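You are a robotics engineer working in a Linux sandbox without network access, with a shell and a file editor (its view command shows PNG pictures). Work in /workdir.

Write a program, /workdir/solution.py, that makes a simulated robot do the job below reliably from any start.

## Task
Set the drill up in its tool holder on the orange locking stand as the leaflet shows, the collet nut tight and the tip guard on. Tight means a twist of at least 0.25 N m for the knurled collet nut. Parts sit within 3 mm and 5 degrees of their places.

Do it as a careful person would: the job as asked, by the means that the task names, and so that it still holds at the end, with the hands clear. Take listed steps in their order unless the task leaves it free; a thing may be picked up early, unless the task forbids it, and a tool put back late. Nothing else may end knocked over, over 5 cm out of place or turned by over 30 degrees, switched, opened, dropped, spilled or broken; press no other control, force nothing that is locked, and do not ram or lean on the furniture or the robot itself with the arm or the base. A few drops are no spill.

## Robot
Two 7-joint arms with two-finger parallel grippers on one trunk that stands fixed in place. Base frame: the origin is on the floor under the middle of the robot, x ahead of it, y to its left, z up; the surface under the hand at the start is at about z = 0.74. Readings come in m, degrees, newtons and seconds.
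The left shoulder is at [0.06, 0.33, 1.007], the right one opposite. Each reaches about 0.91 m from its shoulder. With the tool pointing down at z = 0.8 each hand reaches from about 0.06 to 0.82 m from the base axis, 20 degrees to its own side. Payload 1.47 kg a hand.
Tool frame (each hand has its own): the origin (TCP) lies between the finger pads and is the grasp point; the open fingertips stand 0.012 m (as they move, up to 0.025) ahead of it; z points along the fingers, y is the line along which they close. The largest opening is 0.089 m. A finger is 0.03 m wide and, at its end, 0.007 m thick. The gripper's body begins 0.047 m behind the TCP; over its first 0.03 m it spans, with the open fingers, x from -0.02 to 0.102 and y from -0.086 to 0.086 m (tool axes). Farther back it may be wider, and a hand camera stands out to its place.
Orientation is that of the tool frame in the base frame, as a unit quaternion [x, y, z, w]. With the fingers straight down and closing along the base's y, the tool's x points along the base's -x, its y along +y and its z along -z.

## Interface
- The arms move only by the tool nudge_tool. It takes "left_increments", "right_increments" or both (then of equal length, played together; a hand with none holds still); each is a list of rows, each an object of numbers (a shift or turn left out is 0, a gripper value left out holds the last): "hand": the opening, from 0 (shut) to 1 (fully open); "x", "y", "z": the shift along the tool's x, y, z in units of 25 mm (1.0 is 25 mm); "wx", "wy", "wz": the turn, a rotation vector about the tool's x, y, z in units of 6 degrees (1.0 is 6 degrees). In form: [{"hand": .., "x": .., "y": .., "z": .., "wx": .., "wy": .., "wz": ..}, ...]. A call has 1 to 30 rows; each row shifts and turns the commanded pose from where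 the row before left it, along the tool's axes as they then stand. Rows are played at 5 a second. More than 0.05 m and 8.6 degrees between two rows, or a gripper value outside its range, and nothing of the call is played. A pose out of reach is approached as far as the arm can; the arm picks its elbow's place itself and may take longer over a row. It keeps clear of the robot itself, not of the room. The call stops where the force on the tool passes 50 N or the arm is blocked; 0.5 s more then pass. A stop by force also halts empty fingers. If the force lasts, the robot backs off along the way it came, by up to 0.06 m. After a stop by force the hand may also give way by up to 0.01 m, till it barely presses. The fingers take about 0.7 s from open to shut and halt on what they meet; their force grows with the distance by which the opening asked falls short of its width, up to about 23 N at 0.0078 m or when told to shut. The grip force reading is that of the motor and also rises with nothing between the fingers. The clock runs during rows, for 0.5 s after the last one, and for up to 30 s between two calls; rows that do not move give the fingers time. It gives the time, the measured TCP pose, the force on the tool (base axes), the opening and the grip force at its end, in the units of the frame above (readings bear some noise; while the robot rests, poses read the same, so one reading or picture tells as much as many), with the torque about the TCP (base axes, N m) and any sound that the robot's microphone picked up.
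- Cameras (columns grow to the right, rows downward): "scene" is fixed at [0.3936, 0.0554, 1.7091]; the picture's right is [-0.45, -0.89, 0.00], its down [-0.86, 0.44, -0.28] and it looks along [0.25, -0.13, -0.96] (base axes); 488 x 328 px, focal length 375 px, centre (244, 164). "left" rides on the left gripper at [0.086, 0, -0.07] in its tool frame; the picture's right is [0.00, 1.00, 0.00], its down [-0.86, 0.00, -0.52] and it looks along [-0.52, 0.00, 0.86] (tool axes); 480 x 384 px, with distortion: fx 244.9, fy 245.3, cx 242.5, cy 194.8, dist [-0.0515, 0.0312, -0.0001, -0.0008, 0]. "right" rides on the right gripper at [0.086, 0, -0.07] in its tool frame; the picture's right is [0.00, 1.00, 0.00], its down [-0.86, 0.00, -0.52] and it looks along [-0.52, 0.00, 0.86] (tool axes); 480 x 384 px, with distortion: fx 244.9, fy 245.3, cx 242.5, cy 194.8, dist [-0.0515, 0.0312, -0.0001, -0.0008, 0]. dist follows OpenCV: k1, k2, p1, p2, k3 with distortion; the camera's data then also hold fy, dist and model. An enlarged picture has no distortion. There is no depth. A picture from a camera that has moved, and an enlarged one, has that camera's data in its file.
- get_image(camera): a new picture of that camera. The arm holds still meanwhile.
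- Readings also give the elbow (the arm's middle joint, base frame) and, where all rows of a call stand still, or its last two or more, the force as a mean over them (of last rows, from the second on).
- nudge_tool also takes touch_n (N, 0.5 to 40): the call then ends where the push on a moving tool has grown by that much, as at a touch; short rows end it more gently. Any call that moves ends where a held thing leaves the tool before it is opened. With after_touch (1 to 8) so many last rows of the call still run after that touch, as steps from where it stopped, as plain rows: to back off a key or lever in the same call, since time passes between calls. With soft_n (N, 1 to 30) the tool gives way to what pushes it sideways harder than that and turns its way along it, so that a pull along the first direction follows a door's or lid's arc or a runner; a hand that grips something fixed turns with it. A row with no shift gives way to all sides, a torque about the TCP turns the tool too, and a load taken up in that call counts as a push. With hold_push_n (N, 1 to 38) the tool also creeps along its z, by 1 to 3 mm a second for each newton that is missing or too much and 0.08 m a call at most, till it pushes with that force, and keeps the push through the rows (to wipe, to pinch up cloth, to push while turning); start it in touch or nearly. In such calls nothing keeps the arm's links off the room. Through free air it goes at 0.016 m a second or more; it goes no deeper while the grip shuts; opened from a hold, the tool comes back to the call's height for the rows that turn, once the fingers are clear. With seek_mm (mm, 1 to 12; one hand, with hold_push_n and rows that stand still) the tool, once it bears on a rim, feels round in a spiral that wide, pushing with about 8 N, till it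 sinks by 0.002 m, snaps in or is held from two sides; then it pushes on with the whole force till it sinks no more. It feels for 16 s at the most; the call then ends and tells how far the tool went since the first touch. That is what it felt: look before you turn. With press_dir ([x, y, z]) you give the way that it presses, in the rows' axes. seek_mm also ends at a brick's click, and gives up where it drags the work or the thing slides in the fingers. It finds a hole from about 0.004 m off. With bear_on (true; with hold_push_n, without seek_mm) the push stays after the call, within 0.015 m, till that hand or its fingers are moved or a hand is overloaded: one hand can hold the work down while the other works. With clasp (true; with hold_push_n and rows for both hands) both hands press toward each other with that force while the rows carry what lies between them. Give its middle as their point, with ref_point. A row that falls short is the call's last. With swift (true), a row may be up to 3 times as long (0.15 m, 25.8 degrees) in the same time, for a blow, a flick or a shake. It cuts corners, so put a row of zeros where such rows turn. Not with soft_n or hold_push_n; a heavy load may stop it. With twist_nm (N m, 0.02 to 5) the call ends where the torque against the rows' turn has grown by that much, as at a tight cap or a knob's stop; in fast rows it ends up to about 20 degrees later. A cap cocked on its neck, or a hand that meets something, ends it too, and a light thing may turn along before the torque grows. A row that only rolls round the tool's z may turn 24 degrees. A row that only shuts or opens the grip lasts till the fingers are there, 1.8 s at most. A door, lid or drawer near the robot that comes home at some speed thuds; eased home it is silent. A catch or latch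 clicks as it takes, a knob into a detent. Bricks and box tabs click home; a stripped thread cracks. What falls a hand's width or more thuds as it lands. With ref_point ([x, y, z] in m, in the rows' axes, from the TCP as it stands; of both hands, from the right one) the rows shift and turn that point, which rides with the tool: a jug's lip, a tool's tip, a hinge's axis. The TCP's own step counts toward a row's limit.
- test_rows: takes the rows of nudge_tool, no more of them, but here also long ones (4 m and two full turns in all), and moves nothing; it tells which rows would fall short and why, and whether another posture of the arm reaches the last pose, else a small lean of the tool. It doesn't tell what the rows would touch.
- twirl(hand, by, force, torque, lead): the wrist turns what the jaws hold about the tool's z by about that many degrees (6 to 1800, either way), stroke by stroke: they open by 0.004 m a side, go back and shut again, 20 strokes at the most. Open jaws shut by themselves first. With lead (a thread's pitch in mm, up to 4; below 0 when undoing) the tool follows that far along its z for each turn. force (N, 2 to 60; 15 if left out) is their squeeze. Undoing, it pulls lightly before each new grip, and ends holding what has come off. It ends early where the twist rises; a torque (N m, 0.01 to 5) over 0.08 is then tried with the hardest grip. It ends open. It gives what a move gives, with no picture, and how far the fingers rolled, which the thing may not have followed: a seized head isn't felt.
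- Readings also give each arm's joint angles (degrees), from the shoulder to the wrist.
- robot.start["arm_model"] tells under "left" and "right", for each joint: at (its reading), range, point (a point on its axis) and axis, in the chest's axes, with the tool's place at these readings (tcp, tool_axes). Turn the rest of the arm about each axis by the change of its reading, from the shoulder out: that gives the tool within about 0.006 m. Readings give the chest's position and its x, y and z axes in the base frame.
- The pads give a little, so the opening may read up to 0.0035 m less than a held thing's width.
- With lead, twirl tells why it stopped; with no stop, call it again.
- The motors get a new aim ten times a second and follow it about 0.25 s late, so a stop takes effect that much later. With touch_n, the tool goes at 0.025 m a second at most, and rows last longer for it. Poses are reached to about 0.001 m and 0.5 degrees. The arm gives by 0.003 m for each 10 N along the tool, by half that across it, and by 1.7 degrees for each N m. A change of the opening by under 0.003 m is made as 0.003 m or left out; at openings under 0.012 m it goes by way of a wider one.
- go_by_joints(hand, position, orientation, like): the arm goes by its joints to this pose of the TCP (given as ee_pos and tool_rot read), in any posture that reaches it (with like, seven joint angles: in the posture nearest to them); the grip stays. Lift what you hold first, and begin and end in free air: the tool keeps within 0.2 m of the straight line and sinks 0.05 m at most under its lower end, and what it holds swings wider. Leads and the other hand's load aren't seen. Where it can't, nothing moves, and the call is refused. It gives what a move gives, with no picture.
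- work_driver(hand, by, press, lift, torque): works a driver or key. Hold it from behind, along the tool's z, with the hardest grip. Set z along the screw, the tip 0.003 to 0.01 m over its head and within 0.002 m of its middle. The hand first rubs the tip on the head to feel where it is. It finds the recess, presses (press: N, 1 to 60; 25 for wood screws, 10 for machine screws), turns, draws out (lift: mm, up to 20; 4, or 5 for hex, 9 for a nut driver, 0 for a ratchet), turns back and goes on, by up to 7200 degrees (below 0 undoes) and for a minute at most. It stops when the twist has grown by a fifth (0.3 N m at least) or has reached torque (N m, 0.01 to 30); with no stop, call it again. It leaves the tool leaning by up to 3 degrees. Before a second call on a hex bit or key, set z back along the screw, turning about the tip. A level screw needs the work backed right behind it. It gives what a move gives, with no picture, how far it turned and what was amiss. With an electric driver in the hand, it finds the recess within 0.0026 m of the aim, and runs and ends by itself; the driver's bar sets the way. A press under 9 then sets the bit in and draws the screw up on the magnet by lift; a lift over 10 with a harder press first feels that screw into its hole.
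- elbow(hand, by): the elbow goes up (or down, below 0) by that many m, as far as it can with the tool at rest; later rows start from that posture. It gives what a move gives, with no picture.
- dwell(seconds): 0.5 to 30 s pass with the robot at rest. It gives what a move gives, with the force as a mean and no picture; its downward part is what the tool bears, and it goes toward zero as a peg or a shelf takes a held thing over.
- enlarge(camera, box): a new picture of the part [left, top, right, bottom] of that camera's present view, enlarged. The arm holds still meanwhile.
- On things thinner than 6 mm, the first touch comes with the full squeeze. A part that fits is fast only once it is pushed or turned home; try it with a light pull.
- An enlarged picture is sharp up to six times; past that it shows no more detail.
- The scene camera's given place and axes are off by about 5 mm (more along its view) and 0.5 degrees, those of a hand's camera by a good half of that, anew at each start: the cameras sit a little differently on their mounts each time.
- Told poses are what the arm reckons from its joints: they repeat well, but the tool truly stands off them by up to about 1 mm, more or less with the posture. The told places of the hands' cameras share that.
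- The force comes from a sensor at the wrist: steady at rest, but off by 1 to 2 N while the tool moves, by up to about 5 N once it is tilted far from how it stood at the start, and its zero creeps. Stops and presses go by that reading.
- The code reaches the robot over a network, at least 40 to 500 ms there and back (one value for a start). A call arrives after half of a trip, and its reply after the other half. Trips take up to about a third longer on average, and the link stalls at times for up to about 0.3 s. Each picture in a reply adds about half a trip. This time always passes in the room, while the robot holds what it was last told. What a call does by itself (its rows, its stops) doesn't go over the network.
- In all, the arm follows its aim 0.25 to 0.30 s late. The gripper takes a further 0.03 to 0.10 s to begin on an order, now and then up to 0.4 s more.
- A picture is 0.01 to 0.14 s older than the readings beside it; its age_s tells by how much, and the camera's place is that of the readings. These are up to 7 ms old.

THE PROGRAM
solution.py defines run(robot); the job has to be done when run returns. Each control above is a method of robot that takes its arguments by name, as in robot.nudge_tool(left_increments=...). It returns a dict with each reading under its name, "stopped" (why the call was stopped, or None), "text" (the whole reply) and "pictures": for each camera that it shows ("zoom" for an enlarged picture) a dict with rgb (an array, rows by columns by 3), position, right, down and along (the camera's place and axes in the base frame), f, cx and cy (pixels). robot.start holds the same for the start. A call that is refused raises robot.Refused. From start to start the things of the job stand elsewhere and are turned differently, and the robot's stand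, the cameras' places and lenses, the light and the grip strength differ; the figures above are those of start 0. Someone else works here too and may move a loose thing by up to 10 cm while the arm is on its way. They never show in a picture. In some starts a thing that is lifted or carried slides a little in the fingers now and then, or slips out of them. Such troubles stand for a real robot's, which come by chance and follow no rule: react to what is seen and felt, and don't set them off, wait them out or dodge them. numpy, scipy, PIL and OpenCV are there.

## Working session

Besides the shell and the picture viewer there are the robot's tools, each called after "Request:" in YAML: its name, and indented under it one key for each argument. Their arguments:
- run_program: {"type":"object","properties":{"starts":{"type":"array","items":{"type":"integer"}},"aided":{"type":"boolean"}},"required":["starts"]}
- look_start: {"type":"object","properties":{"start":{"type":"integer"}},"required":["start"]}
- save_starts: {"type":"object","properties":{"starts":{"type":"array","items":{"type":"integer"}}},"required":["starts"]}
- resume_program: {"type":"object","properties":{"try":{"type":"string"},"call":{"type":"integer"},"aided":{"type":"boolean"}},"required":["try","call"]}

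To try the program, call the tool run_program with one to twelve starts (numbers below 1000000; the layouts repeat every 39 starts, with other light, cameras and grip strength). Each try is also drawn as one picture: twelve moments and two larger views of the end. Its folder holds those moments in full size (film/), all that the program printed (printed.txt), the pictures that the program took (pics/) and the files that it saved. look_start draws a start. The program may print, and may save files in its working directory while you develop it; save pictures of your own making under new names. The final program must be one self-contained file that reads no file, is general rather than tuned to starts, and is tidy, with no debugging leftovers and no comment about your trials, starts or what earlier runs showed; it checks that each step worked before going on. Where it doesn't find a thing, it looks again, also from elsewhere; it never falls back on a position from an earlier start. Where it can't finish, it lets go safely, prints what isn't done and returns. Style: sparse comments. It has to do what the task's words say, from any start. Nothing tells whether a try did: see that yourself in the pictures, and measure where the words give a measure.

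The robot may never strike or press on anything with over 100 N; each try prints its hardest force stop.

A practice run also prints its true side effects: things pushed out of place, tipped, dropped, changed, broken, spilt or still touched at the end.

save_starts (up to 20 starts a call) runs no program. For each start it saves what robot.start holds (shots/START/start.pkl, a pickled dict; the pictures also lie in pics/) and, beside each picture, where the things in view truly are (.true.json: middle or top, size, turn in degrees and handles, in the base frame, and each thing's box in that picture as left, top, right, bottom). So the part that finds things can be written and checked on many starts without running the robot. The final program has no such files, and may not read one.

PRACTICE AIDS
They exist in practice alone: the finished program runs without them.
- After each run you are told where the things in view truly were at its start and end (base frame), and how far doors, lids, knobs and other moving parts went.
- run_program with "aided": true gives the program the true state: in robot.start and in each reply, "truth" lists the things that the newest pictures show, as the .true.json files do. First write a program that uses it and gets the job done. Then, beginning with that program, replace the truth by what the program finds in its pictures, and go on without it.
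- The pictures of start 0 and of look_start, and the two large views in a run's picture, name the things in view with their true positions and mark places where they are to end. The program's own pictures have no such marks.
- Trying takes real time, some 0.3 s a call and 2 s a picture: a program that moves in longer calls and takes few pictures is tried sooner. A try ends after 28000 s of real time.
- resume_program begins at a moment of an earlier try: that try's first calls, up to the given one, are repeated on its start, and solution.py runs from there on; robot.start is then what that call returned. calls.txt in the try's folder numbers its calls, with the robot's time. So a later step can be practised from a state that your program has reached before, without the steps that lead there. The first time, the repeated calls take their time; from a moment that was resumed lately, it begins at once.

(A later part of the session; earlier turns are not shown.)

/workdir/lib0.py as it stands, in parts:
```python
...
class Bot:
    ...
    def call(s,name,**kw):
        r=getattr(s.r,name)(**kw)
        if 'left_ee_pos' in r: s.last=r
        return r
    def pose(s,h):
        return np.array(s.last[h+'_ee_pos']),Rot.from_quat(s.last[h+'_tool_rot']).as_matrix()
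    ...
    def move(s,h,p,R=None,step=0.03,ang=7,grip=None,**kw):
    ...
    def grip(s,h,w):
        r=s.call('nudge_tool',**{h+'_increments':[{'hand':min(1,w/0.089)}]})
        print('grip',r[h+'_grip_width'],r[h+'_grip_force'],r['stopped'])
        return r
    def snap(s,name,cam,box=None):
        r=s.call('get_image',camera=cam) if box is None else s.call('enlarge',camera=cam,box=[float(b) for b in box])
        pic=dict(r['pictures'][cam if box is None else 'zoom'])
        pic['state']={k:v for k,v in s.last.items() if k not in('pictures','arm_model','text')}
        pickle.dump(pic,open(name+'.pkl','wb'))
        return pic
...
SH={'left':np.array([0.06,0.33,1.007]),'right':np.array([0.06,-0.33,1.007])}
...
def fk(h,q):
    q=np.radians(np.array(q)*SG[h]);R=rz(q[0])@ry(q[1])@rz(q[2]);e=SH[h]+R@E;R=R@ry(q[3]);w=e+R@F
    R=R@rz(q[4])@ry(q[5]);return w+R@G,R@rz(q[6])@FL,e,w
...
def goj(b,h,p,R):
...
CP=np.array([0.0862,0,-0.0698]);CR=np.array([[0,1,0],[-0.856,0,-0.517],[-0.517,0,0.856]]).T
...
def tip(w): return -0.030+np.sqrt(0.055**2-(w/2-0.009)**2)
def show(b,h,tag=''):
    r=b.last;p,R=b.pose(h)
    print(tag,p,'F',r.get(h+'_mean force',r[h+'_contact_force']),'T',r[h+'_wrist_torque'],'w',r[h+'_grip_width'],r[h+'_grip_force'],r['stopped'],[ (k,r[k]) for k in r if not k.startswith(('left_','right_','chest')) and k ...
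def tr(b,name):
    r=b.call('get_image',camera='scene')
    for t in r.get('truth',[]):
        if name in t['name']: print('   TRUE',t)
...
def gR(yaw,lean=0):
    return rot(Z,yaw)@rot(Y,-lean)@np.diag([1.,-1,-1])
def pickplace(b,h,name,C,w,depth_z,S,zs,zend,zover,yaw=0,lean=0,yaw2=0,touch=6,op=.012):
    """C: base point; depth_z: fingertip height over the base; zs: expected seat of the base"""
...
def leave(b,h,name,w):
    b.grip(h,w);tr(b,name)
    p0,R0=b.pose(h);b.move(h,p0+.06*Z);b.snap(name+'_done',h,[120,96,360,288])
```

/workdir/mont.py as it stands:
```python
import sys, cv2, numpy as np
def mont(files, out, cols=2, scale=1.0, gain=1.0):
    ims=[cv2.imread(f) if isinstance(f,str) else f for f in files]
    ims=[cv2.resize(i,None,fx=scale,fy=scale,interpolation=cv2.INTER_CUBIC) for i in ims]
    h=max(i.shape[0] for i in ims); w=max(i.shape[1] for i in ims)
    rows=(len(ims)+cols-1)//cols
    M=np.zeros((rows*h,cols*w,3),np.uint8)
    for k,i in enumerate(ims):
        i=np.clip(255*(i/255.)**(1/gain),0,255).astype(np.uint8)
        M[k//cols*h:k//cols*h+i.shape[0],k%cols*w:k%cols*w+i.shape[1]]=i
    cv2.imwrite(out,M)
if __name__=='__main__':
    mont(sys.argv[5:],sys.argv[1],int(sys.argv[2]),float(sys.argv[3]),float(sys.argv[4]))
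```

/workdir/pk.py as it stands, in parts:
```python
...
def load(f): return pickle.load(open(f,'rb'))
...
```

Request:
resume_program:
  try: "007_start8"
  call: 113
  aided: true

```text
start 8: the program ran to its end; ended at 238 s after 35 calls; force stops 0; side effects: none; picture: runs/008_start8/film.png
truly, at the start (base frame, m): tool holder middle [0.459, -0.121, 0.762], turned 89.0 degrees; marking ring middle [0.371, -0.07, 0.746], turned -68.0 degrees; collet middle [0.447, 0.166, 0.76], turned -62.0 degrees; drill bit middle [0.69, -0.275, 0.786], turned 180.0 degrees; tip guard middle [0.518, -0.134, 0.764], turned 162.0 degrees; knurled collet nut middle [0.753, -0.086, 0.753], turned 94.0 degrees
truly, at the end (base frame, m): tool holder middle [0.63, -0.1, 0.809], turned 89.0 degrees; marking ring middle [0.63, -0.1, 0.844], turned -79.0 degrees; collet middle [0.629, -0.1, 0.864], turned -88.0 degrees; drill bit middle [0.63, -0.1, 0.886], turned -162.0 degrees; tip guard middle [0.518, -0.134, 0.764], turned 162.0 degrees; knurled collet nut middle [0.63, -0.1, 0.875], turned 108.0 degrees; leaflet middle [0.951, -0.081, 0.873], turned -92.0 degrees
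right [ 0.6261 -0.102   0.8992] err mm [ 0.5563  0.2027 18.0074] deg 0.30 stopped in row 26 (right hand): the force on the tool changed by as much as was asked; the commanded pose now lies on the row's line, as far along as the tool got F [-0.1, -0.3, -0.2] q [20.4, 22.2, 1.9, 103.0, -1.7, 42.6, 3.1] t 136.1
in [ 0.6261 -0.1019  0.8992] F [-0.25, -0.08, -0.19] T [0.0, -0.06, -0.02] w 0.0424 27.6 None []
base z 0.8680073885397098
   TRUE {'name': 'knurled collet nut', 'centre': [0.63, -0.1, 0.881], 'size': [0.043, 0.043, 0.026], 'yaw': 95.0, 'tilt': 0, 'foot_top_z': [0.868, 0.894]}
grip 0.056 0.0 None
   TRUE {'name': 'knurled collet nut', 'centre': [0.63, -0.1, 0.881], 'size': [0.043, 0.043, 0.026], 'yaw': 95.0, 'tilt': 0, 'foot_top_z': [0.868, 0.894]}
move right [ 0.6262 -0.1018  0.9586] err mm [ 0.1  0.2 -0.6] deg 0.11 None F [-0.2, -0.1, -0.5] q [20.2, 18.6, 2.1, 98.0, -1.5, 51.2, 2.9] t 139.6
goj right [ 0.6297 -0.0999  0.9469] err [-0.3     0.1     0.3393] 0.27 None [19. 30.  3. 80. -2. 70.  3.] [20.4, 29.5, 2.2, 80.2, -1.4, 70.3, 2.7] dt 1.2
move right [ 0.6303 -0.1001  0.8962] err mm [ 0.3    -0.1    -0.3607] deg 0.39 None F [-0.1, -0.4, -0.4] q [20.1, 31.9, 2.4, 84.9, -1.1, 63.5, 2.5] t 143.4
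at nut [ 0.6303 -0.1001  0.8962] F [-0.1, -0.4, -0.4] T [0.07, 0.0, 0.0] w 0.056 0.0 None []
tw [ 0.6296 -0.1012  0.8951] F [-0.21, -0.04, -0.33] T [0.02, -0.04, 0.01] w 0.0636 0.1 None [('fingers rolled', 360.0), ('strokes', 4)]
clock: 172.3
left_ee_pos: [0.3497, 0.4205, 1.05]
left_tool_rot: [-0.499, 0.866, 0.0, 0.001]
left_contact_force: [0.3, 0.5, 0.4]
left_mean force: [0.33, 0.33, 0.35]
left_wrist_torque: [-0.07, 0.04, -0.01]
left_grip_width: 0.0888
left_grip_force: 0.1
left_joint angles: [-14.1, -34.8, -2.4, 134.4, -1.5, 80.2, -135.9]
left_elbow: [-0.061, 0.302, 1.278]
right_ee_pos: [0.6296, -0.1012, 0.8951]
right_tool_rot: [0.985, 0.17, -0.006, -0.005]
right_contact_force: [-0.4, -0.1, -0.3]
right_mean force: [-0.21, -0.04, -0.33]
right_wrist_torque: [0.02, -0.04, 0.01]
right_grip_width: 0.0636
right_grip_force: 
   TRUE {'name': 'knurled collet nut', 'centre': [0.63, -0.1, 0.879], 'size': [0.043, 0.043, 0.026], 'yaw': 97.0, 'tilt': 0, 'foot_top_z': [0.866, 0.892]}
tw [ 0.6298 -0.1011  0.893 ] F [-0.37, -0.21, -0.23] T [0.04, -0.03, 0.01] w 0.0636 0.0 None [('fingers rolled', 1070.0), ('strokes', 7)]
   TRUE {'name': 'knurled collet nut', 'centre': [0.63, -0.1, 0.875], 'size': [0.043, 0.043, 0.026], 'yaw': 108.0, 'tilt': 0, 'foot_top_z': [0.862, 0.888]}
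```

```bash
cd /workdir; D=$(ls -d runs/* | tail -1); cat $D/printed.txt | grep -v '^move\|^grip ' | cut -c1-420 | head -20; tail -5 $D/calls.txt; python3 mont.py v/a.png 4 1 1.4 $D/pics/*zoom.png
```

```text
goj right [ 0.7482 -0.0876  0.8695] err [-0.1969  0.0754 -0.5459] 0.44 None [18. 50.  2. 63. -1. 55.  0.] [18.8, 50.3, 0.9, 62.0, -0.5, 56.1, -0.7] dt 1.2
at [ 0.7483 -0.0876  0.7705] F [-0.6, 0.0, 0.0] T [0.01, -0.08, -0.01] w 0.0549 0.0 None []
gripped [ 0.7485 -0.088   0.7712] F [-0.19, 0.1, 0.83] T [0.05, -0.08, 0.0] w 0.0424 27.5 None []
lifted [ 0.748  -0.0876  0.8997] F [-0.37, 0.05, -1.14] T [0.02, -0.05, -0.01] w 0.0424 28.4 None []
   TRUE {'name': 'knurled collet nut', 'centre': [0.752, -0.085, 0.881], 'size': [0.043, 0.043, 0.026], 'yaw': 95.0, 'tilt': 0, 'foot_top_z': [0.868, 0.894]}
goj right [ 0.6252 -0.1025  0.9898] err [-0.3437 -0.2973  0.6074] 0.22 None [20. 17.  3. 95. -2. 56.  3.] [20.5, 17.2, 1.8, 94.8, -1.1, 55.9, 2.6] dt 1.6
over [ 0.6255 -0.1019  0.9693] F [-0.49, -0.21, -1.11] T [0.05, -0.06, 0.01] w 0.0424 27.9 None []
   TRUE {'name': 'knurled collet nut', 'centre': [0.629, -0.1, 0.951], 'size': [0.043, 0.043, 0.026], 'yaw': 95.0, 'tilt': 0, 'foot_top_z': [0.938, 0.964]}
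in [ 0.6261 -0.1019  0.8992] F [-0.25, -0.08, -0.19] T [0.0, -0.06, -0.02] w 0.0424 27.6 None []
base z 0.8680073885397098
   TRUE {'name': 'knurled collet nut', 'centre': [0.63, -0.1, 0.881], 'size': [0.043, 0.043, 0.026], 'yaw': 95.0, 'tilt': 0, 'foot_top_z': [0.868, 0.894]}
   TRUE {'name': 'knurled collet nut', 'centre': [0.63, -0.1, 0.881], 'size': [0.043, 0.043, 0.026], 'yaw': 95.0, 'tilt': 0, 'foot_top_z': [0.868, 0.894]}
goj right [ 0.6297 -0.0999  0.9469] err [-0.3     0.1     0.3393] 0.27 None [19. 30.  3. 80. -2. 70.  3.] [20.4, 29.5, 2.2, 80.2, -1.4, 70.3, 2.7] dt 1.2
at nut [ 0.6303 -0.1001  0.8962] F [-0.1, -0.4, -0.4] T [0.07, 0.0, 0.0] w 0.056 0.0 None []
tw [ 0.6296 -0.1012  0.8951] F [-0.21, -0.04, -0.33] T [0.02, -0.04, 0.01] w 0.0636 0.1 None [('fingers rolled', 360.0), ('strokes', 4)]
clock: 172.3
left_ee_pos: [0.3497, 0.4205, 1.05]
left_tool_rot: [-0.499, 0.866, 0.0, 0.001]
left_contact_force: [0.3, 0.5, 0.4]
left_mean force: [0.33, 0.33, 0.35]
144 143.4 s nudge_tool
145 172.3 s twirl
146 172.3 s get_image
147 237.8 s twirl
148 237.8 s get_image
```

View /workdir/v/a.png

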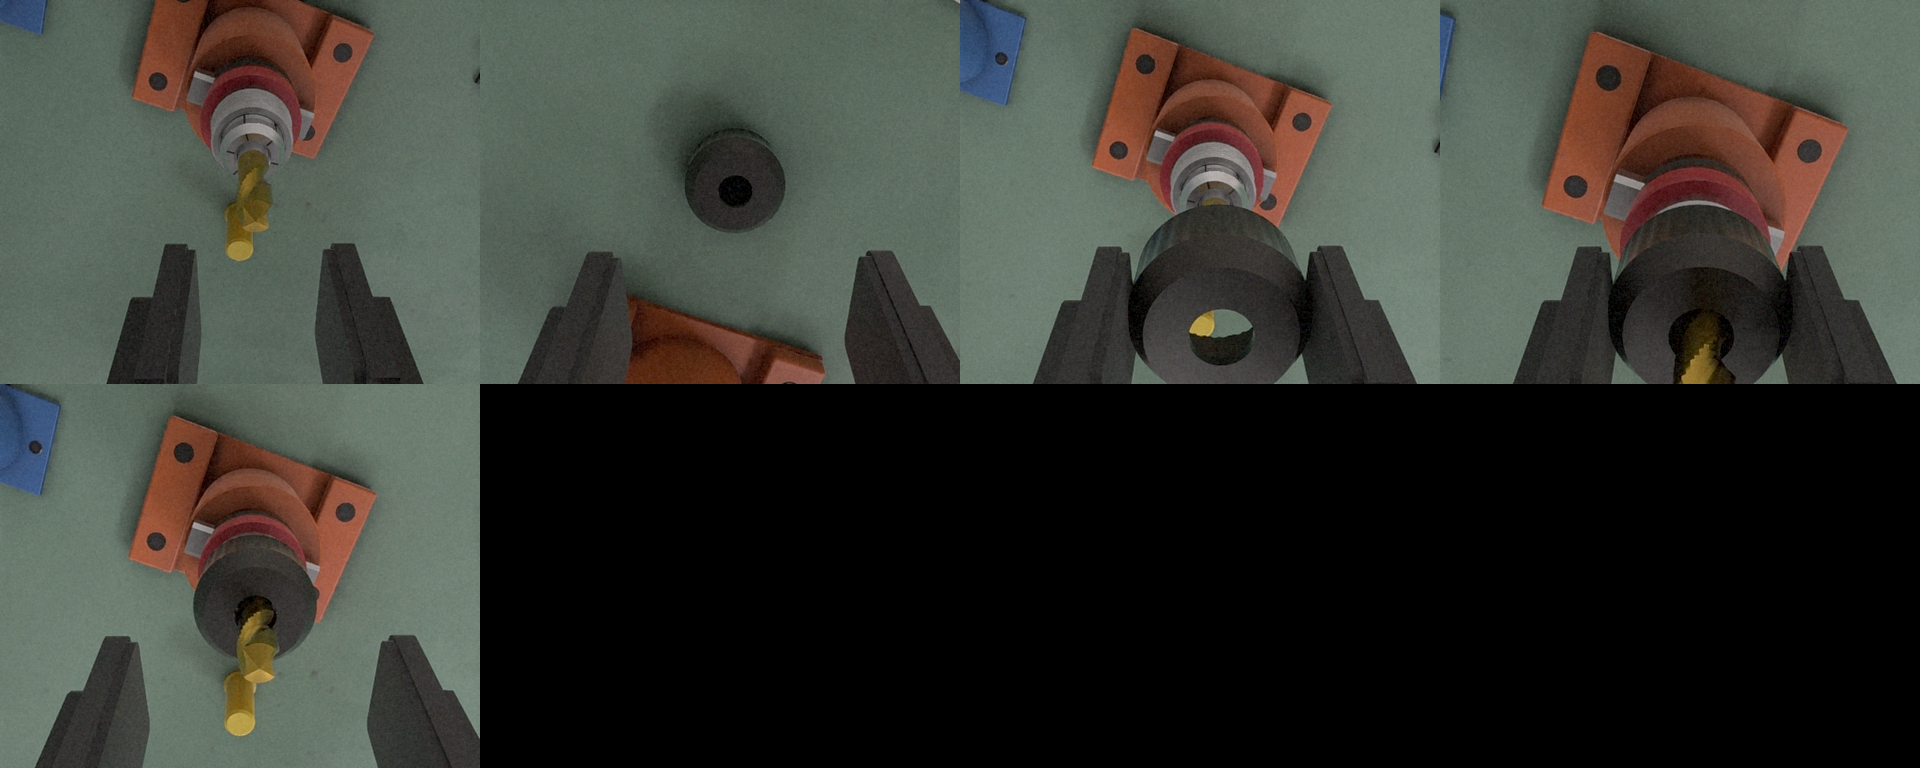

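```bash
cd /workdir; cat lib0.py > solution.py; cat >> solution.py <<'EOF'
def run(robot):
    b=Bot(robot);h='right'
    S=np.array([.63,-.10,0])
    print([l for l in robot.start['text'].split('\n') if not l.startswith(('left','chest'))])
    r=b.call('twirl',hand=h,by=720,force=15,torque=.35,lead=1.5);print([l for l in r['text'].split('\n') if not l.startswith(('left','chest'))]);tr(b,'nut')
    b.grip(h,0);show(b,h)
    for i in range(4):
        r=b.call('nudge_tool',right_increments=[{'wz':.25},{},{},{}]);show(b,h,'turn')
    tr(b,'nut')
    b.grip(h,.056)
    p0,R0=b.pose(h);b.move(h,p0+.07*Z)
    pickplace(b,h,'guard',np.array([.518,-.134,.74]),.019,.02,S,.84,.84,.938,20,0,20,touch=4)
    for f in (4,8,12):
        p0,R0=b.pose(h);b.move(h,p0-.04*Z,step=.003,touch_n=f);b.call('dwell',seconds=.5);show(b,h,'push');tr(b,'guard')
    leave(b,h,'guard',.04)
EOF
```

```text
(no output)
```

Request:
resume_program:
  try: "008_start8"
  call: 147
  aided: true

```text
start 8: the program ran to its end; ended at 310 s after 53 calls; force stops 3, the hardest at 54 N; side effects: none; picture: runs/009_start8/film.png
truly, at the start (base frame, m): tool holder middle [0.459, -0.121, 0.762], turned 89.0 degrees; marking ring middle [0.371, -0.07, 0.746], turned -68.0 degrees; collet middle [0.447, 0.166, 0.76], turned -62.0 degrees; drill bit middle [0.69, -0.275, 0.786], turned 180.0 degrees; tip guard middle [0.518, -0.134, 0.764], turned 162.0 degrees; knurled collet nut middle [0.753, -0.086, 0.753], turned 94.0 degrees
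truly, at the end (base frame, m): tool holder middle [0.63, -0.1, 0.809], turned 90.0 degrees; marking ring middle [0.63, -0.1, 0.844], turned -78.0 degrees; tip guard middle [0.63, -0.1, 0.912], turned 162.0 degrees; knurled collet nut middle [0.63, -0.1, 0.875], turned 72.0 degrees; leaflet middle [0.951, -0.081, 0.873], turned -92.0 degrees
 line, as far along as the tool got F [-0.4, -0.3, 0.7] q [20.2, 29.5, 2.2, 80.1, -1.0, 70.3, 2.6] t 298.7
in [ 0.6307 -0.1009  0.9474] F [-0.5, -0.41, 0.67] T [0.03, -0.01, 0.02] w 0.0189 27.5 None [('stops so far', '3, the hardest at 54 N')]
base z 0.888051502629038
   TRUE {'name': 'tip guard', 'centre': [0.631, -0.1, 0.912], 'size': [0.023, 0.023, 0.048], 'yaw': 162.0, 'tilt': 3, 'foot_top_z': [0.888, 0.937]}
move right [ 0.6306 -0.1009  0.9474] err mm [-0.1  0.  40. ] deg 0.00 stopped in row 3 (right hand): the force on the tool changed by as much as was asked; the commanded pose now lies on the row's line, as far along as the tool got F [-0.7, -0.3, 0.6] q [20.2, 29.5, 2.2, 80.1, -1.0, 70.4, 2.6] t 301.1
push [ 0.6307 -0.1009  0.9474] F [-0.63, -0.41, 0.63] T [0.02, -0.02, 0.02] w 0.0189 28.2 None [('stops so far', '3, the hardest at 54 N')]
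   TRUE {'name': 'tip guard', 'centre': [0.631, -0.1, 0.912], 'size': [0.023, 0.023, 0.048], 'yaw': 162.0, 'tilt': 3, 'foot_top_z': [0.888, 0.937]}
move right [ 0.6308 -0.1007  0.9474] err mm [ 0.1  0.2 40. ] deg 0.11 stopped in row 4 (right hand): the force on the tool changed by as much as was asked; the commanded pose now lies on the row's line, as far along as the tool got F [-1.4, -0.5, 0.4] q [20.2, 29.6, 2.3, 79.9, -1.1, 70.5, 2.6] t 303.5
push [ 0.6309 -0.1007  0.9474] F [-1.73, -0.62, 0.33] T [0.0, 0.01, 0.01] w 0.0189 28.2 None [('stops so far', '3, the hardest at 54 N')]
   TRUE {'name': 'tip guard', 'centre': [0.631, -0.1, 0.912], 'size': [0.023, 0.023, 0.048], 'yaw': 162.0, 'tilt': 3, 'foot_top_z': [0.888, 0.937]}
move right [ 0.631  -0.1006  0.9473] err mm [ 0.1  0.1 39.9] deg 0.47 stopped in row 5 (right hand): the force on the tool changed by as much as was asked; the commanded pose now lies on the row's line, as far along as the tool got F [-1.9, -0.7, 0.8] q [20.1, 29.2, 2.3, 80.6, -1.1, 69.7, 2.6] t 306.2
push [ 0.6309 -0.1006  0.9474] F [-1.57, -0.49, 0.28] T [0.01, -0.01, 0.01] w 0.0189 28.0 None [('stops so far', '3, the hardest at 54 N')]
   TRUE {'name': 'tip guard', 'centre': [0.631, -0.1, 0.912], 'size': [0.023, 0.023, 0.048], 'yaw': 162.0, 'tilt': 3, 'foot_top_z': [0.888, 0.937]}
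grip 0.04 0.1 None
   TRUE {'name': 'tip guard', 'centre': [0.63, -0.1, 0.912], 'size': [0.023, 0.023, 0.048], 'yaw': 162.0, 'tilt': 0, 'foot_top_z': [0.888, 0.936]}
move right [ 0.6303 -0.101   1.0075] err mm [-0.6 -0.4  0.1] deg 0.00 None F [-0.5, 0.2, -0.1] q [20.2, 29.0, 2.4, 71.1, -1.2, 79.9, 2.6] t 309.7
```

```bash
cd /workdir; D=$(ls -d runs/* | tail -1); cat $D/printed.txt | grep -v '^move\|^grip ' | cut -c1-800 | head -22; tail -1 $D/calls.txt
```

```text
['clock: 237.8', 'right_ee_pos: [0.6299, -0.1009, 0.8929]', 'right_tool_rot: [-0.252, 0.968, 0.002, -0.004]', 'right_contact_force: [-0.3, -0.2, -0.2]', 'right_mean force: [-0.37, -0.21, -0.23]', 'right_wrist_torque: [0.04, -0.03, 0.01]', 'right_grip_width: 0.0636', 'right_grip_force: 0.1', 'right_joint angles: [38.1, 33.8, -21.6, 84.8, 13.4, 64.4, 164.7]', 'right_elbow: [0.232, -0.219, 1.2229]', 'fingers rolled: 1070.0', 'strokes: 7']
['clock: 261.4', 'right_ee_pos: [0.6298, -0.1009, 0.8932]', 'right_tool_rot: [0.946, 0.323, 0.002, -0.001]', 'right_contact_force: [-0.2, -0.2, 0.0]', 'right_mean force: [-0.26, -0.19, -0.05]', 'right_wrist_torque: [0.03, -0.01, 0.01]', 'right_grip_width: 0.0636', 'right_grip_force: 0.0', 'right_joint angles: [13.6, 31.9, 10.7, 86.1, -6.3, 62.4, -12.0]', 'right_elbow: [0.2509, -0.2739, 1.229]', 'fingers rolled: 36.0', 'strokes: 2', 'stopped: the twist at the wrist rose to the torque asked for']
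   TRUE {'name': 'knurled collet nut', 'centre': [0.63, -0.1, 0.875], 'size': [0.043, 0.043, 0.026], 'yaw': 73.0, 'tilt': 0, 'foot_top_z': [0.862, 0.888]}
 [ 0.6298 -0.1009  0.8933] F [-0.36, -0.23, 0.05] T [-0.09, -0.08, 0.06] w 0.0424 27.7 None []
turn [ 0.6299 -0.1009  0.8933] F [0.27, -0.55, -0.1] T [0.03, -0.04, 0.34] w 0.0424 28.4 None []
turn [ 0.63   -0.1008  0.8932] F [0.79, -0.33, -0.08] T [0.08, 0.01, 0.38] w 0.0424 28.3 None []
turn [ 0.63   -0.1009  0.8932] F [0.24, -0.36, -0.1] T [0.15, 0.04, 0.37] w 0.0424 27.8 None []
turn [ 0.6301 -0.1008  0.8932] F [0.09, -0.47, -0.03] T [0.1, 0.01, 0.4] w 0.0428 28.0 None []
   TRUE {'name': 'knurled collet nut', 'centre': [0.63, -0.1, 0.875], 'size': [0.043, 0.043, 0.026], 'yaw': 71.0, 'tilt': 0, 'foot_top_z': [0.862, 0.888]}
goj right [ 0.5182 -0.1342  0.8846] err [ 0.2    -0.2    -0.3977] 0.30 None [ 19.  11.   5. 118.  -1.  51.   4.] [14.2, 10.8, 9.4, 118.1, -2.4, 51.1, 4.8] dt 2.3
at [ 0.5195 -0.1335  0.8005] F [0.0, 0.2, -0.7] T [0.02, 0.09, -0.01] w 0.0312 0.1 stopped in row 1 (right hand): the force on the tool passed its limit at 54 N (the readings are from after the stop); the commanded pose is now the measured one [('stops so far', '3, the hardest at 54 N'), ('stopped in row 1 (right hand)', 'the force on the tool passed its limit at 54 N (the readings are from after the stop); the commanded pose is now the measured one')]
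gripped [ 0.5159 -0.1357  0.7993] F [-1.94, -1.1, 1.09] T [0.13, -0.27, -0.04] w 0.0189 28.2 None [('stops so far', '3, the hardest at 54 N')]
lifted [ 0.5193 -0.133   0.9148] F [-0.34, -0.39, 0.12] T [0.06, -0.03, 0.0] w 0.0189 27.7 None [('stops so far', '3, the hardest at 54 N')]
   TRUE {'name': 'tip guard', 'centre': [0.519, -0.132, 0.88], 'size': [0.023, 0.023, 0.048], 'yaw': 162.0, 'tilt': 4, 'foot_top_z': [0.855, 0.904]}
goj right [ 0.6306 -0.1011  1.017 ] err [-0.194  -0.1432 -0.3485] 0.14 None [22. 29.  1. 69. -0. 82.  2.] [20.4, 29.1, 2.1, 69.4, -0.9, 81.5, 2.5] dt 2.5
over [ 0.6308 -0.1013  0.9974] F [-0.05, -0.17, -0.1] T [0.04, 0.01, 0.02] w 0.0189 27.8 None [('stops so far', '3, the hardest at 54 N')]
   TRUE {'name': 'tip guard', 'centre': [0.631, -0.1, 0.962], 'size': [0.023, 0.023, 0.048], 'yaw': 162.0, 'tilt': 3, 'foot_top_z': [0.938, 0.987]}
in [ 0.6307 -0.1009  0.9474] F [-0.5, -0.41, 0.67] T [0.03, -0.01, 0.02] w 0.0189 27.5 None [('stops so far', '3, the hardest at 54 N')]
base z 0.888051502629038
   TRUE {'name': 'tip guard', 'centre': [0.631, -0.1, 0.912], 'size': [0.023, 0.023, 0.048], 'yaw': 162.0, 'tilt': 3, 'foot_top_z': [0.888, 0.937]}
push [ 0.6307 -0.1009  0.9474] F [-0.63, -0.41, 0.63] T [0.02, -0.02, 0.02] w 0.0189 28.2 None [('stops so far', '3, the hardest at 54 N')]
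   TRUE {'name': 'tip guard', 'centre': [0.631, -0.1, 0.912], 'size': [0.023, 0.023, 0.048], 'yaw': 162.0, 'tilt': 3, 'foot_top_z': [0.888, 0.937]}
200 309.7 s enlarge
```

```bash
cd /workdir
python3 - <<'EOF'
from pk import *
import glob
from lib0 import *
for f in sorted(glob.glob('runs/00[4-7]*/*.pkl'))[::2]:
    c=load(f);s=c['state']
    h=min(('left','right'),key=lambda h:np.linalg.norm(c['position']-s[h+'_ee_pos']))
    if np.linalg.norm(c['position']-s[h+'_ee_pos'])>.2: continue
    Rt=Rot.from_quat(s[h+'_tool_rot']).as_matrix();p=np.array(s[h+'_ee_pos'])
    p2,R2,_,_=fk(h,s[h+'_joint angles'])
    Rc=np.c_[c['right'],c['down'],c['along']]@CR.T
    print(f[5:30].ljust(26),h[0],(Rt.T@(c['position']-p)*1e3).round(1),(Rc.T@(c['position']-p)*1e3).round(1),np.degrees(Rot.from_matrix(Rt.T@Rc).as_rotvec()).round(2),((p2-p)*1e3).round(1))
EOF
```

```text
004_start0/s_collet.pkl    r [ 86.8  -0.4 -70.1] [ 86.9  -0.5 -70. ] [0.02 0.09 0.07] [ 0.  -0.1 -0.2]
004_start0/s_full.pkl      r [ 86.8  -0.3 -70. ] [ 86.9  -0.4 -69.9] [-0.    0.07  0.07] [ 0.  -0.1 -0.2]
004_start0/s_nut.pkl       r [ 86.7  -0.5 -70. ] [ 86.8  -0.7 -69.9] [0.02 0.09 0.07] [ 0.  -0.1 -0.2]
004_start0/t_collet.pkl    r [ 85.9   0.4 -69.6] [ 85.8   0.5 -69.7] [ 0.07 -0.05 -0.1 ] [-0.1  0.3  0. ]
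004_start0/t_guard.pkl     r [ 85.2   0.1 -70.1] [ 85.2   0.1 -70.1] [ 0.    0.02 -0.01] [-0.2 -0.7 -0.1]
004_start0/t_nut.pkl       r [ 85.7  -0.2 -70.4] [ 85.8  -0.3 -70.3] [ 0.12  0.08 -0.03] [-0.1  0.1  0.3]
005_start0/l_full.pkl      l [ 86.3   0.3 -69.4] [ 86.3   0.4 -69.4] [-0.04 -0.03 -0.03] [0.3 0.5 0.1]
005_start0/own0.pkl        r [ 86.5  -0.2 -69.6] [ 86.4  -0.1 -69.6] [-0.01 -0.02 -0.04] [-0.1  0.  -0.4]
005_start0/own26.pkl       r [ 86.5  -0.2 -69.7] [ 86.4  -0.1 -69.7] [-0.01 -0.02 -0.04] [-0.1  0.  -0.3]
005_start0/own56.pkl       r [ 86.5  -0.2 -69.6] [ 86.4  -0.1 -69.6] [-0.01 -0.02 -0.04] [-0.1  0.  -0.4]
005_start0/s_blue.pkl      l [ 86.    0.5 -69.4] [ 86.    0.6 -69.4] [-0.06 -0.03 -0.04] [0.3 0.5 0.1]
005_start0/s_stand.pkl     l [ 85.9   0.5 -69.4] [ 85.9   0.6 -69.5] [-0.06 -0.04 -0.04] [0.3 0.5 0.1]
005_start0/t_ring.pkl      l [ 86.   -0.4 -69. ] [ 86.   -0.7 -69. ] [ 0.16 -0.02  0.05] [ 0.1 -0.4 -0.5]
006_start8/h_grip.pkl      r [ 86.9   0.5 -69.7] [ 86.9   0.5 -69.8] [ 0.09 -0.04 -0.04] [-0.1 -1.  -0.5]
006_start8/h_near.pkl      r [ 86.2   0.5 -69.4] [ 86.1   0.3 -69.5] [ 0.09 -0.01  0.04] [-0.4  0.5  0.6]
006_start8/h_pre.pkl       r [ 86.5   0.  -69.6] [ 86.5   0.1 -69.6] [-0.06  0.03 -0.02] [-0.1  0.6 -0.1]
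007_start8/collet_in.pkl   r [ 86.7  -0.4 -69.9] [ 86.7  -0.3 -69.9] [ 0.    0.05 -0.08] [-0.1 -0.   0.4]
007_start8/collet_over.pk  r [ 86.9  -0.4 -69.7] [ 86.8  -0.5 -69.8] [ 0.03 -0.04  0.02] [-0.2  0.5 -0.1]
007_start8/drill_in.pkl    r [ 86.6  -0.2 -69.7] [ 86.6  -0.3 -69.8] [ 0.08 -0.04  0.  ] [-0.1 -0.2 -0.2]
007_start8/drill_over.pkl  r [ 86.9  -0.4 -69.7] [ 86.9  -0.5 -69.8] [ 0.04 -0.02  0.  ] [-0.2 -0.  -0.2]
007_start8/ring_in.pkl     r [ 86.6  -0.3 -69.8] [ 86.5  -0.2 -69.9] [-0.01 -0.06 -0.03] [-0.1  0.7  0.4]
007_start8/ring_over.pkl   r [ 87.   -0.6 -69.8] [ 86.9  -0.6 -69.9] [-0.01 -0.08  0.02] [-0.1  1.  -0.1]
```

```bash
cd /workdir; cat lib0.py > solution.py; cat >> solution.py <<'EOF'
def run(robot):
    b=Bot(robot)
    R=gR(0,25)
    for h,sg in (('left',1),('right',-1)):
        goj(b,h,np.array([.60,.19*sg,1.22])-R@CP,R)
    for h in SH:
        for i in range(2):
            for j in range(3):
                b.snap(f'sv_{h}_{i}{j}',h,[92+150*i,12+120*j,242+150*i,132+120*j])
EOF
```

```text
(no output)
```

Request:
run_program:
  starts: [0,1,2,3,4,5,6,7,9,10,11,12]

```text
start 0: the program ran to its end; ended at 9 s after 14 calls; force stops 0; side effects: none; picture: runs/010_start0/film.png
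truly, at the start (base frame, m): tool holder middle [0.694, -0.041, 0.762], turned 179.0 degrees; marking ring middle [0.788, 0.125, 0.746], turned -124.0 degrees; collet middle [0.566, -0.145, 0.76], turned 95.0 degrees; drill bit middle [0.74, -0.125, 0.786], turned 180.0 degrees; tip guard middle [0.559, -0.002, 0.764], turned -60.0 degrees; knurled collet nut middle [0.56, -0.081, 0.753], turned -148.0 degrees
truly, at the end (base frame, m): tool holder middle [0.694, -0.041, 0.762], turned 179.0 degrees; marking ring middle [0.788, 0.125, 0.746], turned -124.0 degrees; collet middle [0.566, -0.145, 0.76], turned 95.0 degrees; drill bit middle [0.74, -0.125, 0.786], turned 180.0 degrees; tip guard middle [0.559, -0.002, 0.764], turned -60.0 degrees; knurled collet nut middle [0.56, -0.081, 0.753], turned -148.0 degrees
goj left [0.5517 0.1898 1.1203] err [ 0.325 -0.2   -0.01 ] 0.13 None [ 15. -12.   3. 113.  -9.  55.  22.] [17.0, -11.9, 1.6, 113.1, -9.0, 55.3, 22.2] dt 4.0
goj right [ 0.5518 -0.1903  1.1201] err [ 0.425 -0.3   -0.21 ] 0.12 None [ 15. -12.   3. 113.  -9.  55.  22.] [16.4, -11.8, 2.2, 113.0, -8.9, 55.4, 22.1] dt 3.9

start 1: the program ran to its end; ended at 11 s after 14 calls; force stops 0; side effects: none; picture: runs/010_start1/film.png
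truly, at the start (base frame, m): tool holder middle [0.63, 0.193, 0.762], turned -175.0 degrees; marking ring middle [0.641, 0.365, 0.746], turned -32.0 degrees; collet middle [0.694, 0.171, 0.76], turned 124.0 degrees; drill bit middle [0.69, -0.075, 0.786], turned -180.0 degrees; tip guard middle [0.528, 0.119, 0.764], turned -86.0 degrees; knurled collet nut middle [0.446, 0.122, 0.753], turned -29.0 degrees
truly, at the end (base frame, m): tool holder middle [0.63, 0.193, 0.762], turned -175.0 degrees; marking ring middle [0.641, 0.365, 0.746], turned -32.0 degrees; collet middle [0.694, 0.171, 0.76], turned 124.0 degrees; drill bit middle [0.69, -0.075, 0.786], turned -180.0 degrees; tip guard middle [0.528, 0.119, 0.764], turned -86.0 degrees; knurled collet nut middle [0.446, 0.122, 0.753], turned -29.0 degrees; leaflet middle [0.889, 0.139, 0.873], turned -103.0 degrees
goj left [0.5515 0.1901 1.1204] err [0.125 0.1   0.09 ] 0.13 None [ 15. -12.   3. 113.  -9.  55.  22.] [15.2, -12.0, 3.3, 113.2, -8.4, 55.1, 21.8] dt 3.9
goj right [ 0.5516 -0.19    1.1201] err [ 0.225  0.    -0.21 ] 0.07 None [ 15. -12.   3. 113.  -9.  55.  22.] [16.0, -11.9, 2.6, 113.2, -8.9, 55.1, 22.2] dt 4.1

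start 2: the program ran to its end; ended at 11 s after 14 calls; force stops 0; side effects: none; picture: runs/010_start2/film.png
truly, at the start (base frame, m): tool holder middle [0.653, 0.005, 0.762], turned -60.0 degrees; marking ring middle [0.361, 0.174, 0.746], turned -27.0 degrees; collet middle [0.666, 0.179, 0.76], turned -37.0 degrees; drill bit middle [0.64, -0.225, 0.786], turned 180.0 degrees; tip guard middle [0.549, -0.19, 0.764], turned 27.0 degrees; knurled collet nut middle [0.417, -0.157, 0.753], turned -16.0 degrees
truly, at the end (base frame, m): tool holder middle [0.653, 0.005, 0.762], turned -60.0 degrees; marking ring middle [0.361, 0.174, 0.746], turned -27.0 degrees; collet middle [0.666, 0.179, 0.76], turned -37.0 degrees; drill bit middle [0.64, -0.225, 0.786], turned 180.0 degrees; tip guard middle [0.549, -0.19, 0.764], turned 27.0 degrees; knurled collet nut middle [0.417, -0.157, 0.753], turned -16.0 degrees; leaflet middle [0.846, -0.041, 0.873], turned -97.0 degrees
goj left [0.5515 0.1902 1.1203] err [ 0.125  0.2   -0.01 ] 0.18 None [ 15. -12.   3. 113.  -9.  55.  22.] [17.4, -11.9, 1.3, 113.1, -9.1, 55.4, 22.5] dt 4.0
goj right [ 0.5515 -0.1897  1.1205] err [0.125 0.3   0.19 ] 0.21 None [ 15. -12.   3. 113.  -9.  55.  22.] [17.4, -12.0, 1.4, 113.3, -9.4, 55.1, 22.6] dt 4.0

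start 3: the program ran to its end; ended at 15 s after 14 calls; force stops 0; side effects: none; picture: runs/010_start3/film.png
truly, at the start (base frame, m): tool holder middle [0.538, 0.06, 0.762], turned -91.0 degrees; marking ring middle [0.62, 0.337, 0.746], turned -20.0 degrees; collet middle [0.418, 0.163, 0.76], turned -72.0 degrees; drill bit middle [0.69, -0.125, 0.786], turned 180.0 degrees; tip guard middle [0.634, -0.11, 0.764], turned 172.0 degrees; knurled collet nut middle [0.836, -0.215, 0.753], turned 150.0 degrees
truly, at the end (base frame, m): tool holder middle [0.538, 0.06, 0.762], turned -91.0 degrees; marking ring middle [0.62, 0.337, 0.746], turned -20.0 degrees; collet middle [0.418, 0.163, 0.76], turned -72.0 degrees; drill bit middle [0.69, -0.125, 0.786], turned 180.0 degrees; tip guard middle [0.634, -0.11, 0.764], turned 172.0 degrees; knurled collet nut middle [0.836, -0.215, 0.753], turned 150.0 degrees; leaflet middle [0.885, 0.146, 0.873], turned -95.0 degrees
goj left [0.5517 0.1906 1.1203] err [ 0.325  0.6   -0.01 ] 0.23 None [ 15. -12.   3. 113.  -9.  55.  22.] [13.0, -12.0, 5.2, 113.1, -8.0, 55.2, 21.7] dt 4.4
goj right [ 0.5514 -0.1899  1.1201] err [ 0.025  0.1   -0.21 ] 0.26 None [ 15. -12.   3. 113.  -9.  55.  22.] [16.8, -11.8, 2.0, 112.9, -9.2, 55.6, 22.4] dt 4.2

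start 4: the program ran to its end; ended at 9 s after 14 calls; force stops 0; side effects: none; picture: runs/010_start4/film.png
truly, at the start (base frame, m): tool holder middle [0.611, 0.187, 0.762], turned 171.0 degrees; marking ring middle [0.429, -0.008, 0.746], turned -173.0 degrees; collet middle [0.497, 0.068, 0.76], turned -51.0 degrees; drill bit middle [0.64, -0.225, 0.786], turned 180.0 degrees; tip guard middle [0.495, -0.133, 0.764], turned 70.0 degrees; knurled collet nut middle [0.58, -0.177, 0.753], turned 76.0 degrees; leaflet middle [0.831, -0.04, 0.873], turned -91.0 degrees
truly, at the end (base frame, m): tool holder middle [0.611, 0.187, 0.762], turned 171.0 degrees; marking ring middle [0.429, -0.008, 0.746], turned -173.0 degrees; collet middle [0.497, 0.068, 0.76], turned -51.0 degrees; drill bit middle [0.64, -0.225, 0.786], turned 180.0 degrees; tip guard middle [0.495, -0.133, 0.764], turned 70.0 degrees; knurled collet nut middle [0.58, -0.177, 0.753], turned 76.0 degrees; leaflet middle [0.831, -0.04, 0.873], turned -91.0 degrees
goj left [0.551  0.1897 1.1205] err [-0.375 -0.3    0.19 ] 0.18 None [ 15. -12.   3. 113.  -9.  55.  22.] [17.3, -11.9, 1.4, 113.0, -9.1, 55.4, 22.5] dt 3.9
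goj right [ 0.5518 -0.1901  1.1204] err [ 0.425 -0.1    0.09 ] 0.12 None [ 15. -12.   3. 113.  -9.  55.  22.] [15.8, -11.9, 2.7, 113.1, -8.6, 55.2, 22.0] dt 4.1

start 5: the program ran to its end; ended at 16 s after 14 calls; force stops 0; side effects: none; picture: runs/010_start5/film.png
truly, at the start (base frame, m): tool holder middle [0.729, -0.09, 0.762], turned 89.0 degrees; marking ring middle [0.697, 0.229, 0.746], turned 17.0 degrees; collet middle [0.516, 0.282, 0.76], turned 123.0 degrees; drill bit middle [0.69, -0.175, 0.786], turned 180.0 degrees; tip guard middle [0.589, -0.096, 0.764], turned 138.0 degrees; knurled collet nut middle [0.516, -0.158, 0.753], turned 4.0 degrees
truly, at the end (base frame, m): tool holder middle [0.729, -0.09, 0.762], turned 89.0 degrees; marking ring middle [0.697, 0.229, 0.746], turned 17.0 degrees; collet middle [0.516, 0.282, 0.76], turned 123.0 degrees; drill bit middle [0.69, -0.175, 0.786], turned 180.0 degrees; tip guard middle [0.589, -0.096, 0.764], turned 138.0 degrees; knurled collet nut middle [0.516, -0.158, 0.753], turned 4.0 degrees
goj left [0.5519 0.1898 1.1205] err [ 0.525 -0.2    0.19 ] 0.23 None [ 15. -12.   3. 113.  -9.  55.  22.] [15.4, -11.8, 3.2, 113.0, -8.8, 55.4, 22.4] dt 4.4
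goj right [ 0.5517 -0.1902  1.1202] err [ 0.325 -0.2   -0.11 ] 0.04 None [ 15. -12.   3. 113.  -9.  55.  22.] [15.7, -11.9, 2.8, 113.0, -8.7, 55.3, 22.0] dt 4.3

start 6: the program ran to its end; ended at 10 s after 14 calls; force stops 0; side effects: none; picture: runs/010_start6/film.png
truly, at the start (base frame, m): tool holder middle [0.586, 0.155, 0.762], turned -171.0 degrees; marking ring middle [0.504, 0.111, 0.746], turned -114.0 degrees; collet middle [0.569, -0.025, 0.76], turned -33.0 degrees; drill bit middle [0.69, -0.125, 0.786], turned 180.0 degrees; tip guard middle [0.624, -0.054, 0.764], turned 62.0 degrees; knurled collet nut middle [0.733, 0.004, 0.753], turned -82.0 degrees
truly, at the end (base frame, m): tool holder middle [0.586, 0.155, 0.762], turned -171.0 degrees; marking ring middle [0.504, 0.111, 0.746], turned -114.0 degrees; collet middle [0.569, -0.025, 0.76], turned -33.0 degrees; drill bit middle [0.69, -0.125, 0.786], turned 180.0 degrees; tip guard middle [0.624, -0.054, 0.764], turned 62.0 degrees; knurled collet nut middle [0.733, 0.004, 0.753], turned -82.0 degrees; leaflet middle [0.892, 0.138, 0.873], turned -85.0 degrees
goj left [0.5515 0.1894 1.1197] err [ 0.125 -0.6   -0.61 ] 0.17 None [ 15. -12.   3. 113.  -9.  55.  22.] [15.8, -11.8, 2.8, 113.0, -8.8, 55.5, 22.3] dt 4.2
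goj right [ 0.5521 -0.1901  1.12  ] err [ 0.725 -0.1   -0.31 ] 0.21 None [ 15. -12.   3. 113.  -9.  55.  22.] [16.0, -11.8, 2.5, 113.0, -8.6, 55.3, 21.9] dt 4.0

start 7: the program ran to its end; ended at 10 s after 14 calls; force stops 0; side effects: none; picture: runs/010_start7/film.png
truly, at the start (base frame, m): tool holder middle [0.507, -0.004, 0.762], turned -129.0 degrees; marking ring middle [0.437, 0.32, 0.746], turned 132.0 degrees; collet middle [0.442, -0.008, 0.76], turned 108.0 degrees; drill bit middle [0.64, -0.075, 0.786], turned -180.0 degrees; tip guard middle [0.822, -0.083, 0.764], turned 72.0 degrees; knurled collet nut middle [0.511, 0.138, 0.753], turned -34.0 degrees
truly, at the end (base frame, m): tool holder middle [0.507, -0.004, 0.762], turned -129.0 degrees; marking ring middle [0.437, 0.32, 0.746], turned 132.0 degrees; collet middle [0.442, -0.008, 0.76], turned 108.0 degrees; drill bit middle [0.64, -0.075, 0.786], turned -180.0 degrees; tip guard middle [0.822, -0.083, 0.764], turned 72.0 degrees; knurled collet nut middle [0.511, 0.138, 0.753], turned -34.0 degrees; leaflet middle [0.808, 0.182, 0.873], turned -70.0 degrees
goj left [0.552  0.19   1.1209] err [0.625 0.    0.59 ] 0.13 None [ 15. -12.   3. 113.  -9.  55.  22.] [16.6, -11.9, 2.0, 113.0, -8.9, 55.4, 22.1] dt 3.9
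goj right [ 0.5515 -0.1905  1.1207] err [ 0.125 -0.5    0.39 ] 0.17 None [ 15. -12.   3. 113.  -9.  55.  22.] [16.1, -11.9, 2.4, 112.9, -8.7, 55.5, 22.1] dt 4.0

start 9: the program ran to its end; ended at 10 s after 14 calls; force stops 0; side effects: none; picture: runs/010_start9/film.png
truly, at the start (base frame, m): tool holder middle [0.658, 0.132, 0.762], turned 14.0 degrees; marking ring middle [0.42, -0.038, 0.746], turned 115.0 degrees; collet middle [0.583, -0.262, 0.76], turned 88.0 degrees; drill bit middle [0.69, -0.275, 0.786], turned 180.0 degrees; tip guard middle [0.545, -0.017, 0.764], turned 1.0 degrees; knurled collet nut middle [0.828, -0.394, 0.753], turned 89.0 degrees
truly, at the end (base frame, m): tool holder middle [0.658, 0.132, 0.762], turned 14.0 degrees; marking ring middle [0.42, -0.038, 0.746], turned 115.0 degrees; collet middle [0.583, -0.262, 0.76], turned 88.0 degrees; drill bit middle [0.69, -0.275, 0.786], turned 180.0 degrees; tip guard middle [0.545, -0.017, 0.764], turned 1.0 degrees; knurled collet nut middle [0.828, -0.394, 0.753], turned 89.0 degrees; leaflet middle [0.853, -0.107, 0.873], turned -91.0 degrees
goj left [0.5515 0.1902 1.12  ] err [ 0.125  0.2   -0.31 ] 0.23 None [ 15. -12.   3. 113.  -9.  55.  22.] [16.5, -11.9, 2.1, 113.1, -9.0, 55.4, 22.4] dt 4.0
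goj right [ 0.5512 -0.1901  1.1199] err [-0.175 -0.1   -0.41 ] 0.29 None [ 15. -12.   3. 113.  -9.  55.  22.] [15.4, -12.1, 3.1, 113.4, -8.7, 55.0, 22.3] dt 4.0

start 10: the program ran to its end; ended at 12 s after 14 calls; force stops 0; side effects: none; picture: runs/010_start10/film.png
truly, at the start (base frame, m): tool holder middle [0.456, -0.113, 0.762], turned 119.0 degrees; marking ring middle [0.567, 0.173, 0.746], turned 47.0 degrees; collet middle [0.598, 0.294, 0.76], turned -139.0 degrees; drill bit middle [0.69, -0.275, 0.786], turned 180.0 degrees; tip guard middle [0.717, -0.194, 0.764], turned 156.0 degrees; knurled collet nut middle [0.546, 0.091, 0.753], turned -7.0 degrees
truly, at the end (base frame, m): tool holder middle [0.456, -0.113, 0.762], turned 119.0 degrees; marking ring middle [0.567, 0.173, 0.746], turned 47.0 degrees; collet middle [0.598, 0.294, 0.76], turned -139.0 degrees; drill bit middle [0.69, -0.275, 0.786], turned 180.0 degrees; tip guard middle [0.717, -0.194, 0.764], turned 156.0 degrees; knurled collet nut middle [0.546, 0.091, 0.753], turned -7.0 degrees
goj left [0.5514 0.1902 1.1207] err [0.025 0.2   0.39 ] 0.17 None [ 15. -12.   3. 113.  -9.  55.  22.] [18.1, -11.9, 0.6, 113.0, -9.2, 55.5, 22.4] dt 4.1
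goj right [ 0.5516 -0.1896  1.1204] err [0.225 0.4   0.09 ] 0.18 None [ 15. -12.   3. 113.  -9.  55.  22.] [16.2, -11.9, 2.5, 113.1, -9.1, 55.3, 22.4] dt 4.1

start 11: the program ran to its end; ended at 14 s after 14 calls; force stops 0; side effects: none; picture: runs/010_start11/film.png
truly, at the start (base frame, m): tool holder middle [0.532, 0.216, 0.762], turned -117.0 degrees; marking ring middle [0.446, -0.002, 0.746], turned 102.0 degrees; collet middle [0.585, -0.152, 0.76], turned -46.0 degrees; drill bit middle [0.64, -0.225, 0.786], turned 180.0 degrees; tip guard middle [0.427, -0.121, 0.764], turned -58.0 degrees; knurled collet nut middle [0.481, -0.21, 0.753], turned 53.0 degrees
truly, at the end (base frame, m): tool holder middle [0.532, 0.216, 0.762], turned -117.0 degrees; marking ring middle [0.446, -0.002, 0.746], turned 102.0 degrees; collet middle [0.585, -0.152, 0.76], turned -46.0 degrees; drill bit middle [0.64, -0.225, 0.786], turned 180.0 degrees; tip guard middle [0.427, -0.121, 0.764], turned -58.0 degrees; knurled collet nut middle [0.481, -0.21, 0.753], turned 53.0 degrees; leaflet middle [0.787, 0.025, 0.873], turned -74.0 degrees
goj left [0.5514 0.1904 1.1202] err [ 0.025  0.4   -0.11 ] 0.21 None [ 15. -12.   3. 113.  -9.  55.  22.] [18.3, -11.8, 0.5, 113.0, -9.2, 55.6, 22.3] dt 4.1
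goj right [ 0.5519 -0.1897  1.1204] err [0.525 0.3   0.09 ] 0.21 None [ 15. -12.   3. 113.  -9.  55.  22.] [17.0, -11.6, 1.7, 112.7, -9.2, 55.7, 22.4] dt 4.1

start 12: the program ran to its end; ended at 13 s after 14 calls; force stops 0; side effects: none; picture: runs/010_start12/film.png
truly, at the start (base frame, m): tool holder middle [0.451, 0.179, 0.762], turned 21.0 degrees; marking ring middle [0.52, 0.053, 0.746], turned 138.0 degrees; collet middle [0.689, 0.305, 0.76], turned -39.0 degrees; drill bit middle [0.69, -0.125, 0.786], turned -180.0 degrees; tip guard middle [0.675, -0.05, 0.764], turned 77.0 degrees; knurled collet nut middle [0.719, 0.199, 0.753], turned -127.0 degrees
truly, at the end (base frame, m): tool holder middle [0.451, 0.179, 0.762], turned 21.0 degrees; marking ring middle [0.52, 0.053, 0.746], turned 138.0 degrees; collet middle [0.689, 0.305, 0.76], turned -39.0 degrees; drill bit middle [0.69, -0.125, 0.786], turned -180.0 degrees; tip guard middle [0.675, -0.05, 0.764], turned 77.0 degrees; knurled collet nut middle [0.719, 0.199, 0.753], turned -127.0 degrees
goj left [0.5515 0.1898 1.1202] err [ 0.125 -0.2   -0.11 ] 0.24 None [ 15. -12.   3. 113.  -9.  55.  22.] [15.2, -11.8, 3.3, 112.9, -8.3, 55.5, 21.9] dt 4.4
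goj right [ 0.5513 -0.1902  1.1199] err [-0.075 -0.2   -0.41 ] 0.18 None [ 15. -12.   3. 113.  -9.  55.  22.] [14.4, -12.1, 4.0, 113.3, -8.3, 55.0, 22.0] dt 4.2
```

```bash
cd /workdir; ls runs
```

```text
001_start0
003_start0
004_start0
005_start0
006_start8
007_start8
008_start8
009_start8
010_start0
010_start1
010_start10
010_start11
010_start12
010_start2
010_start3
010_start4
010_start5
010_start6
010_start7
010_start9
```

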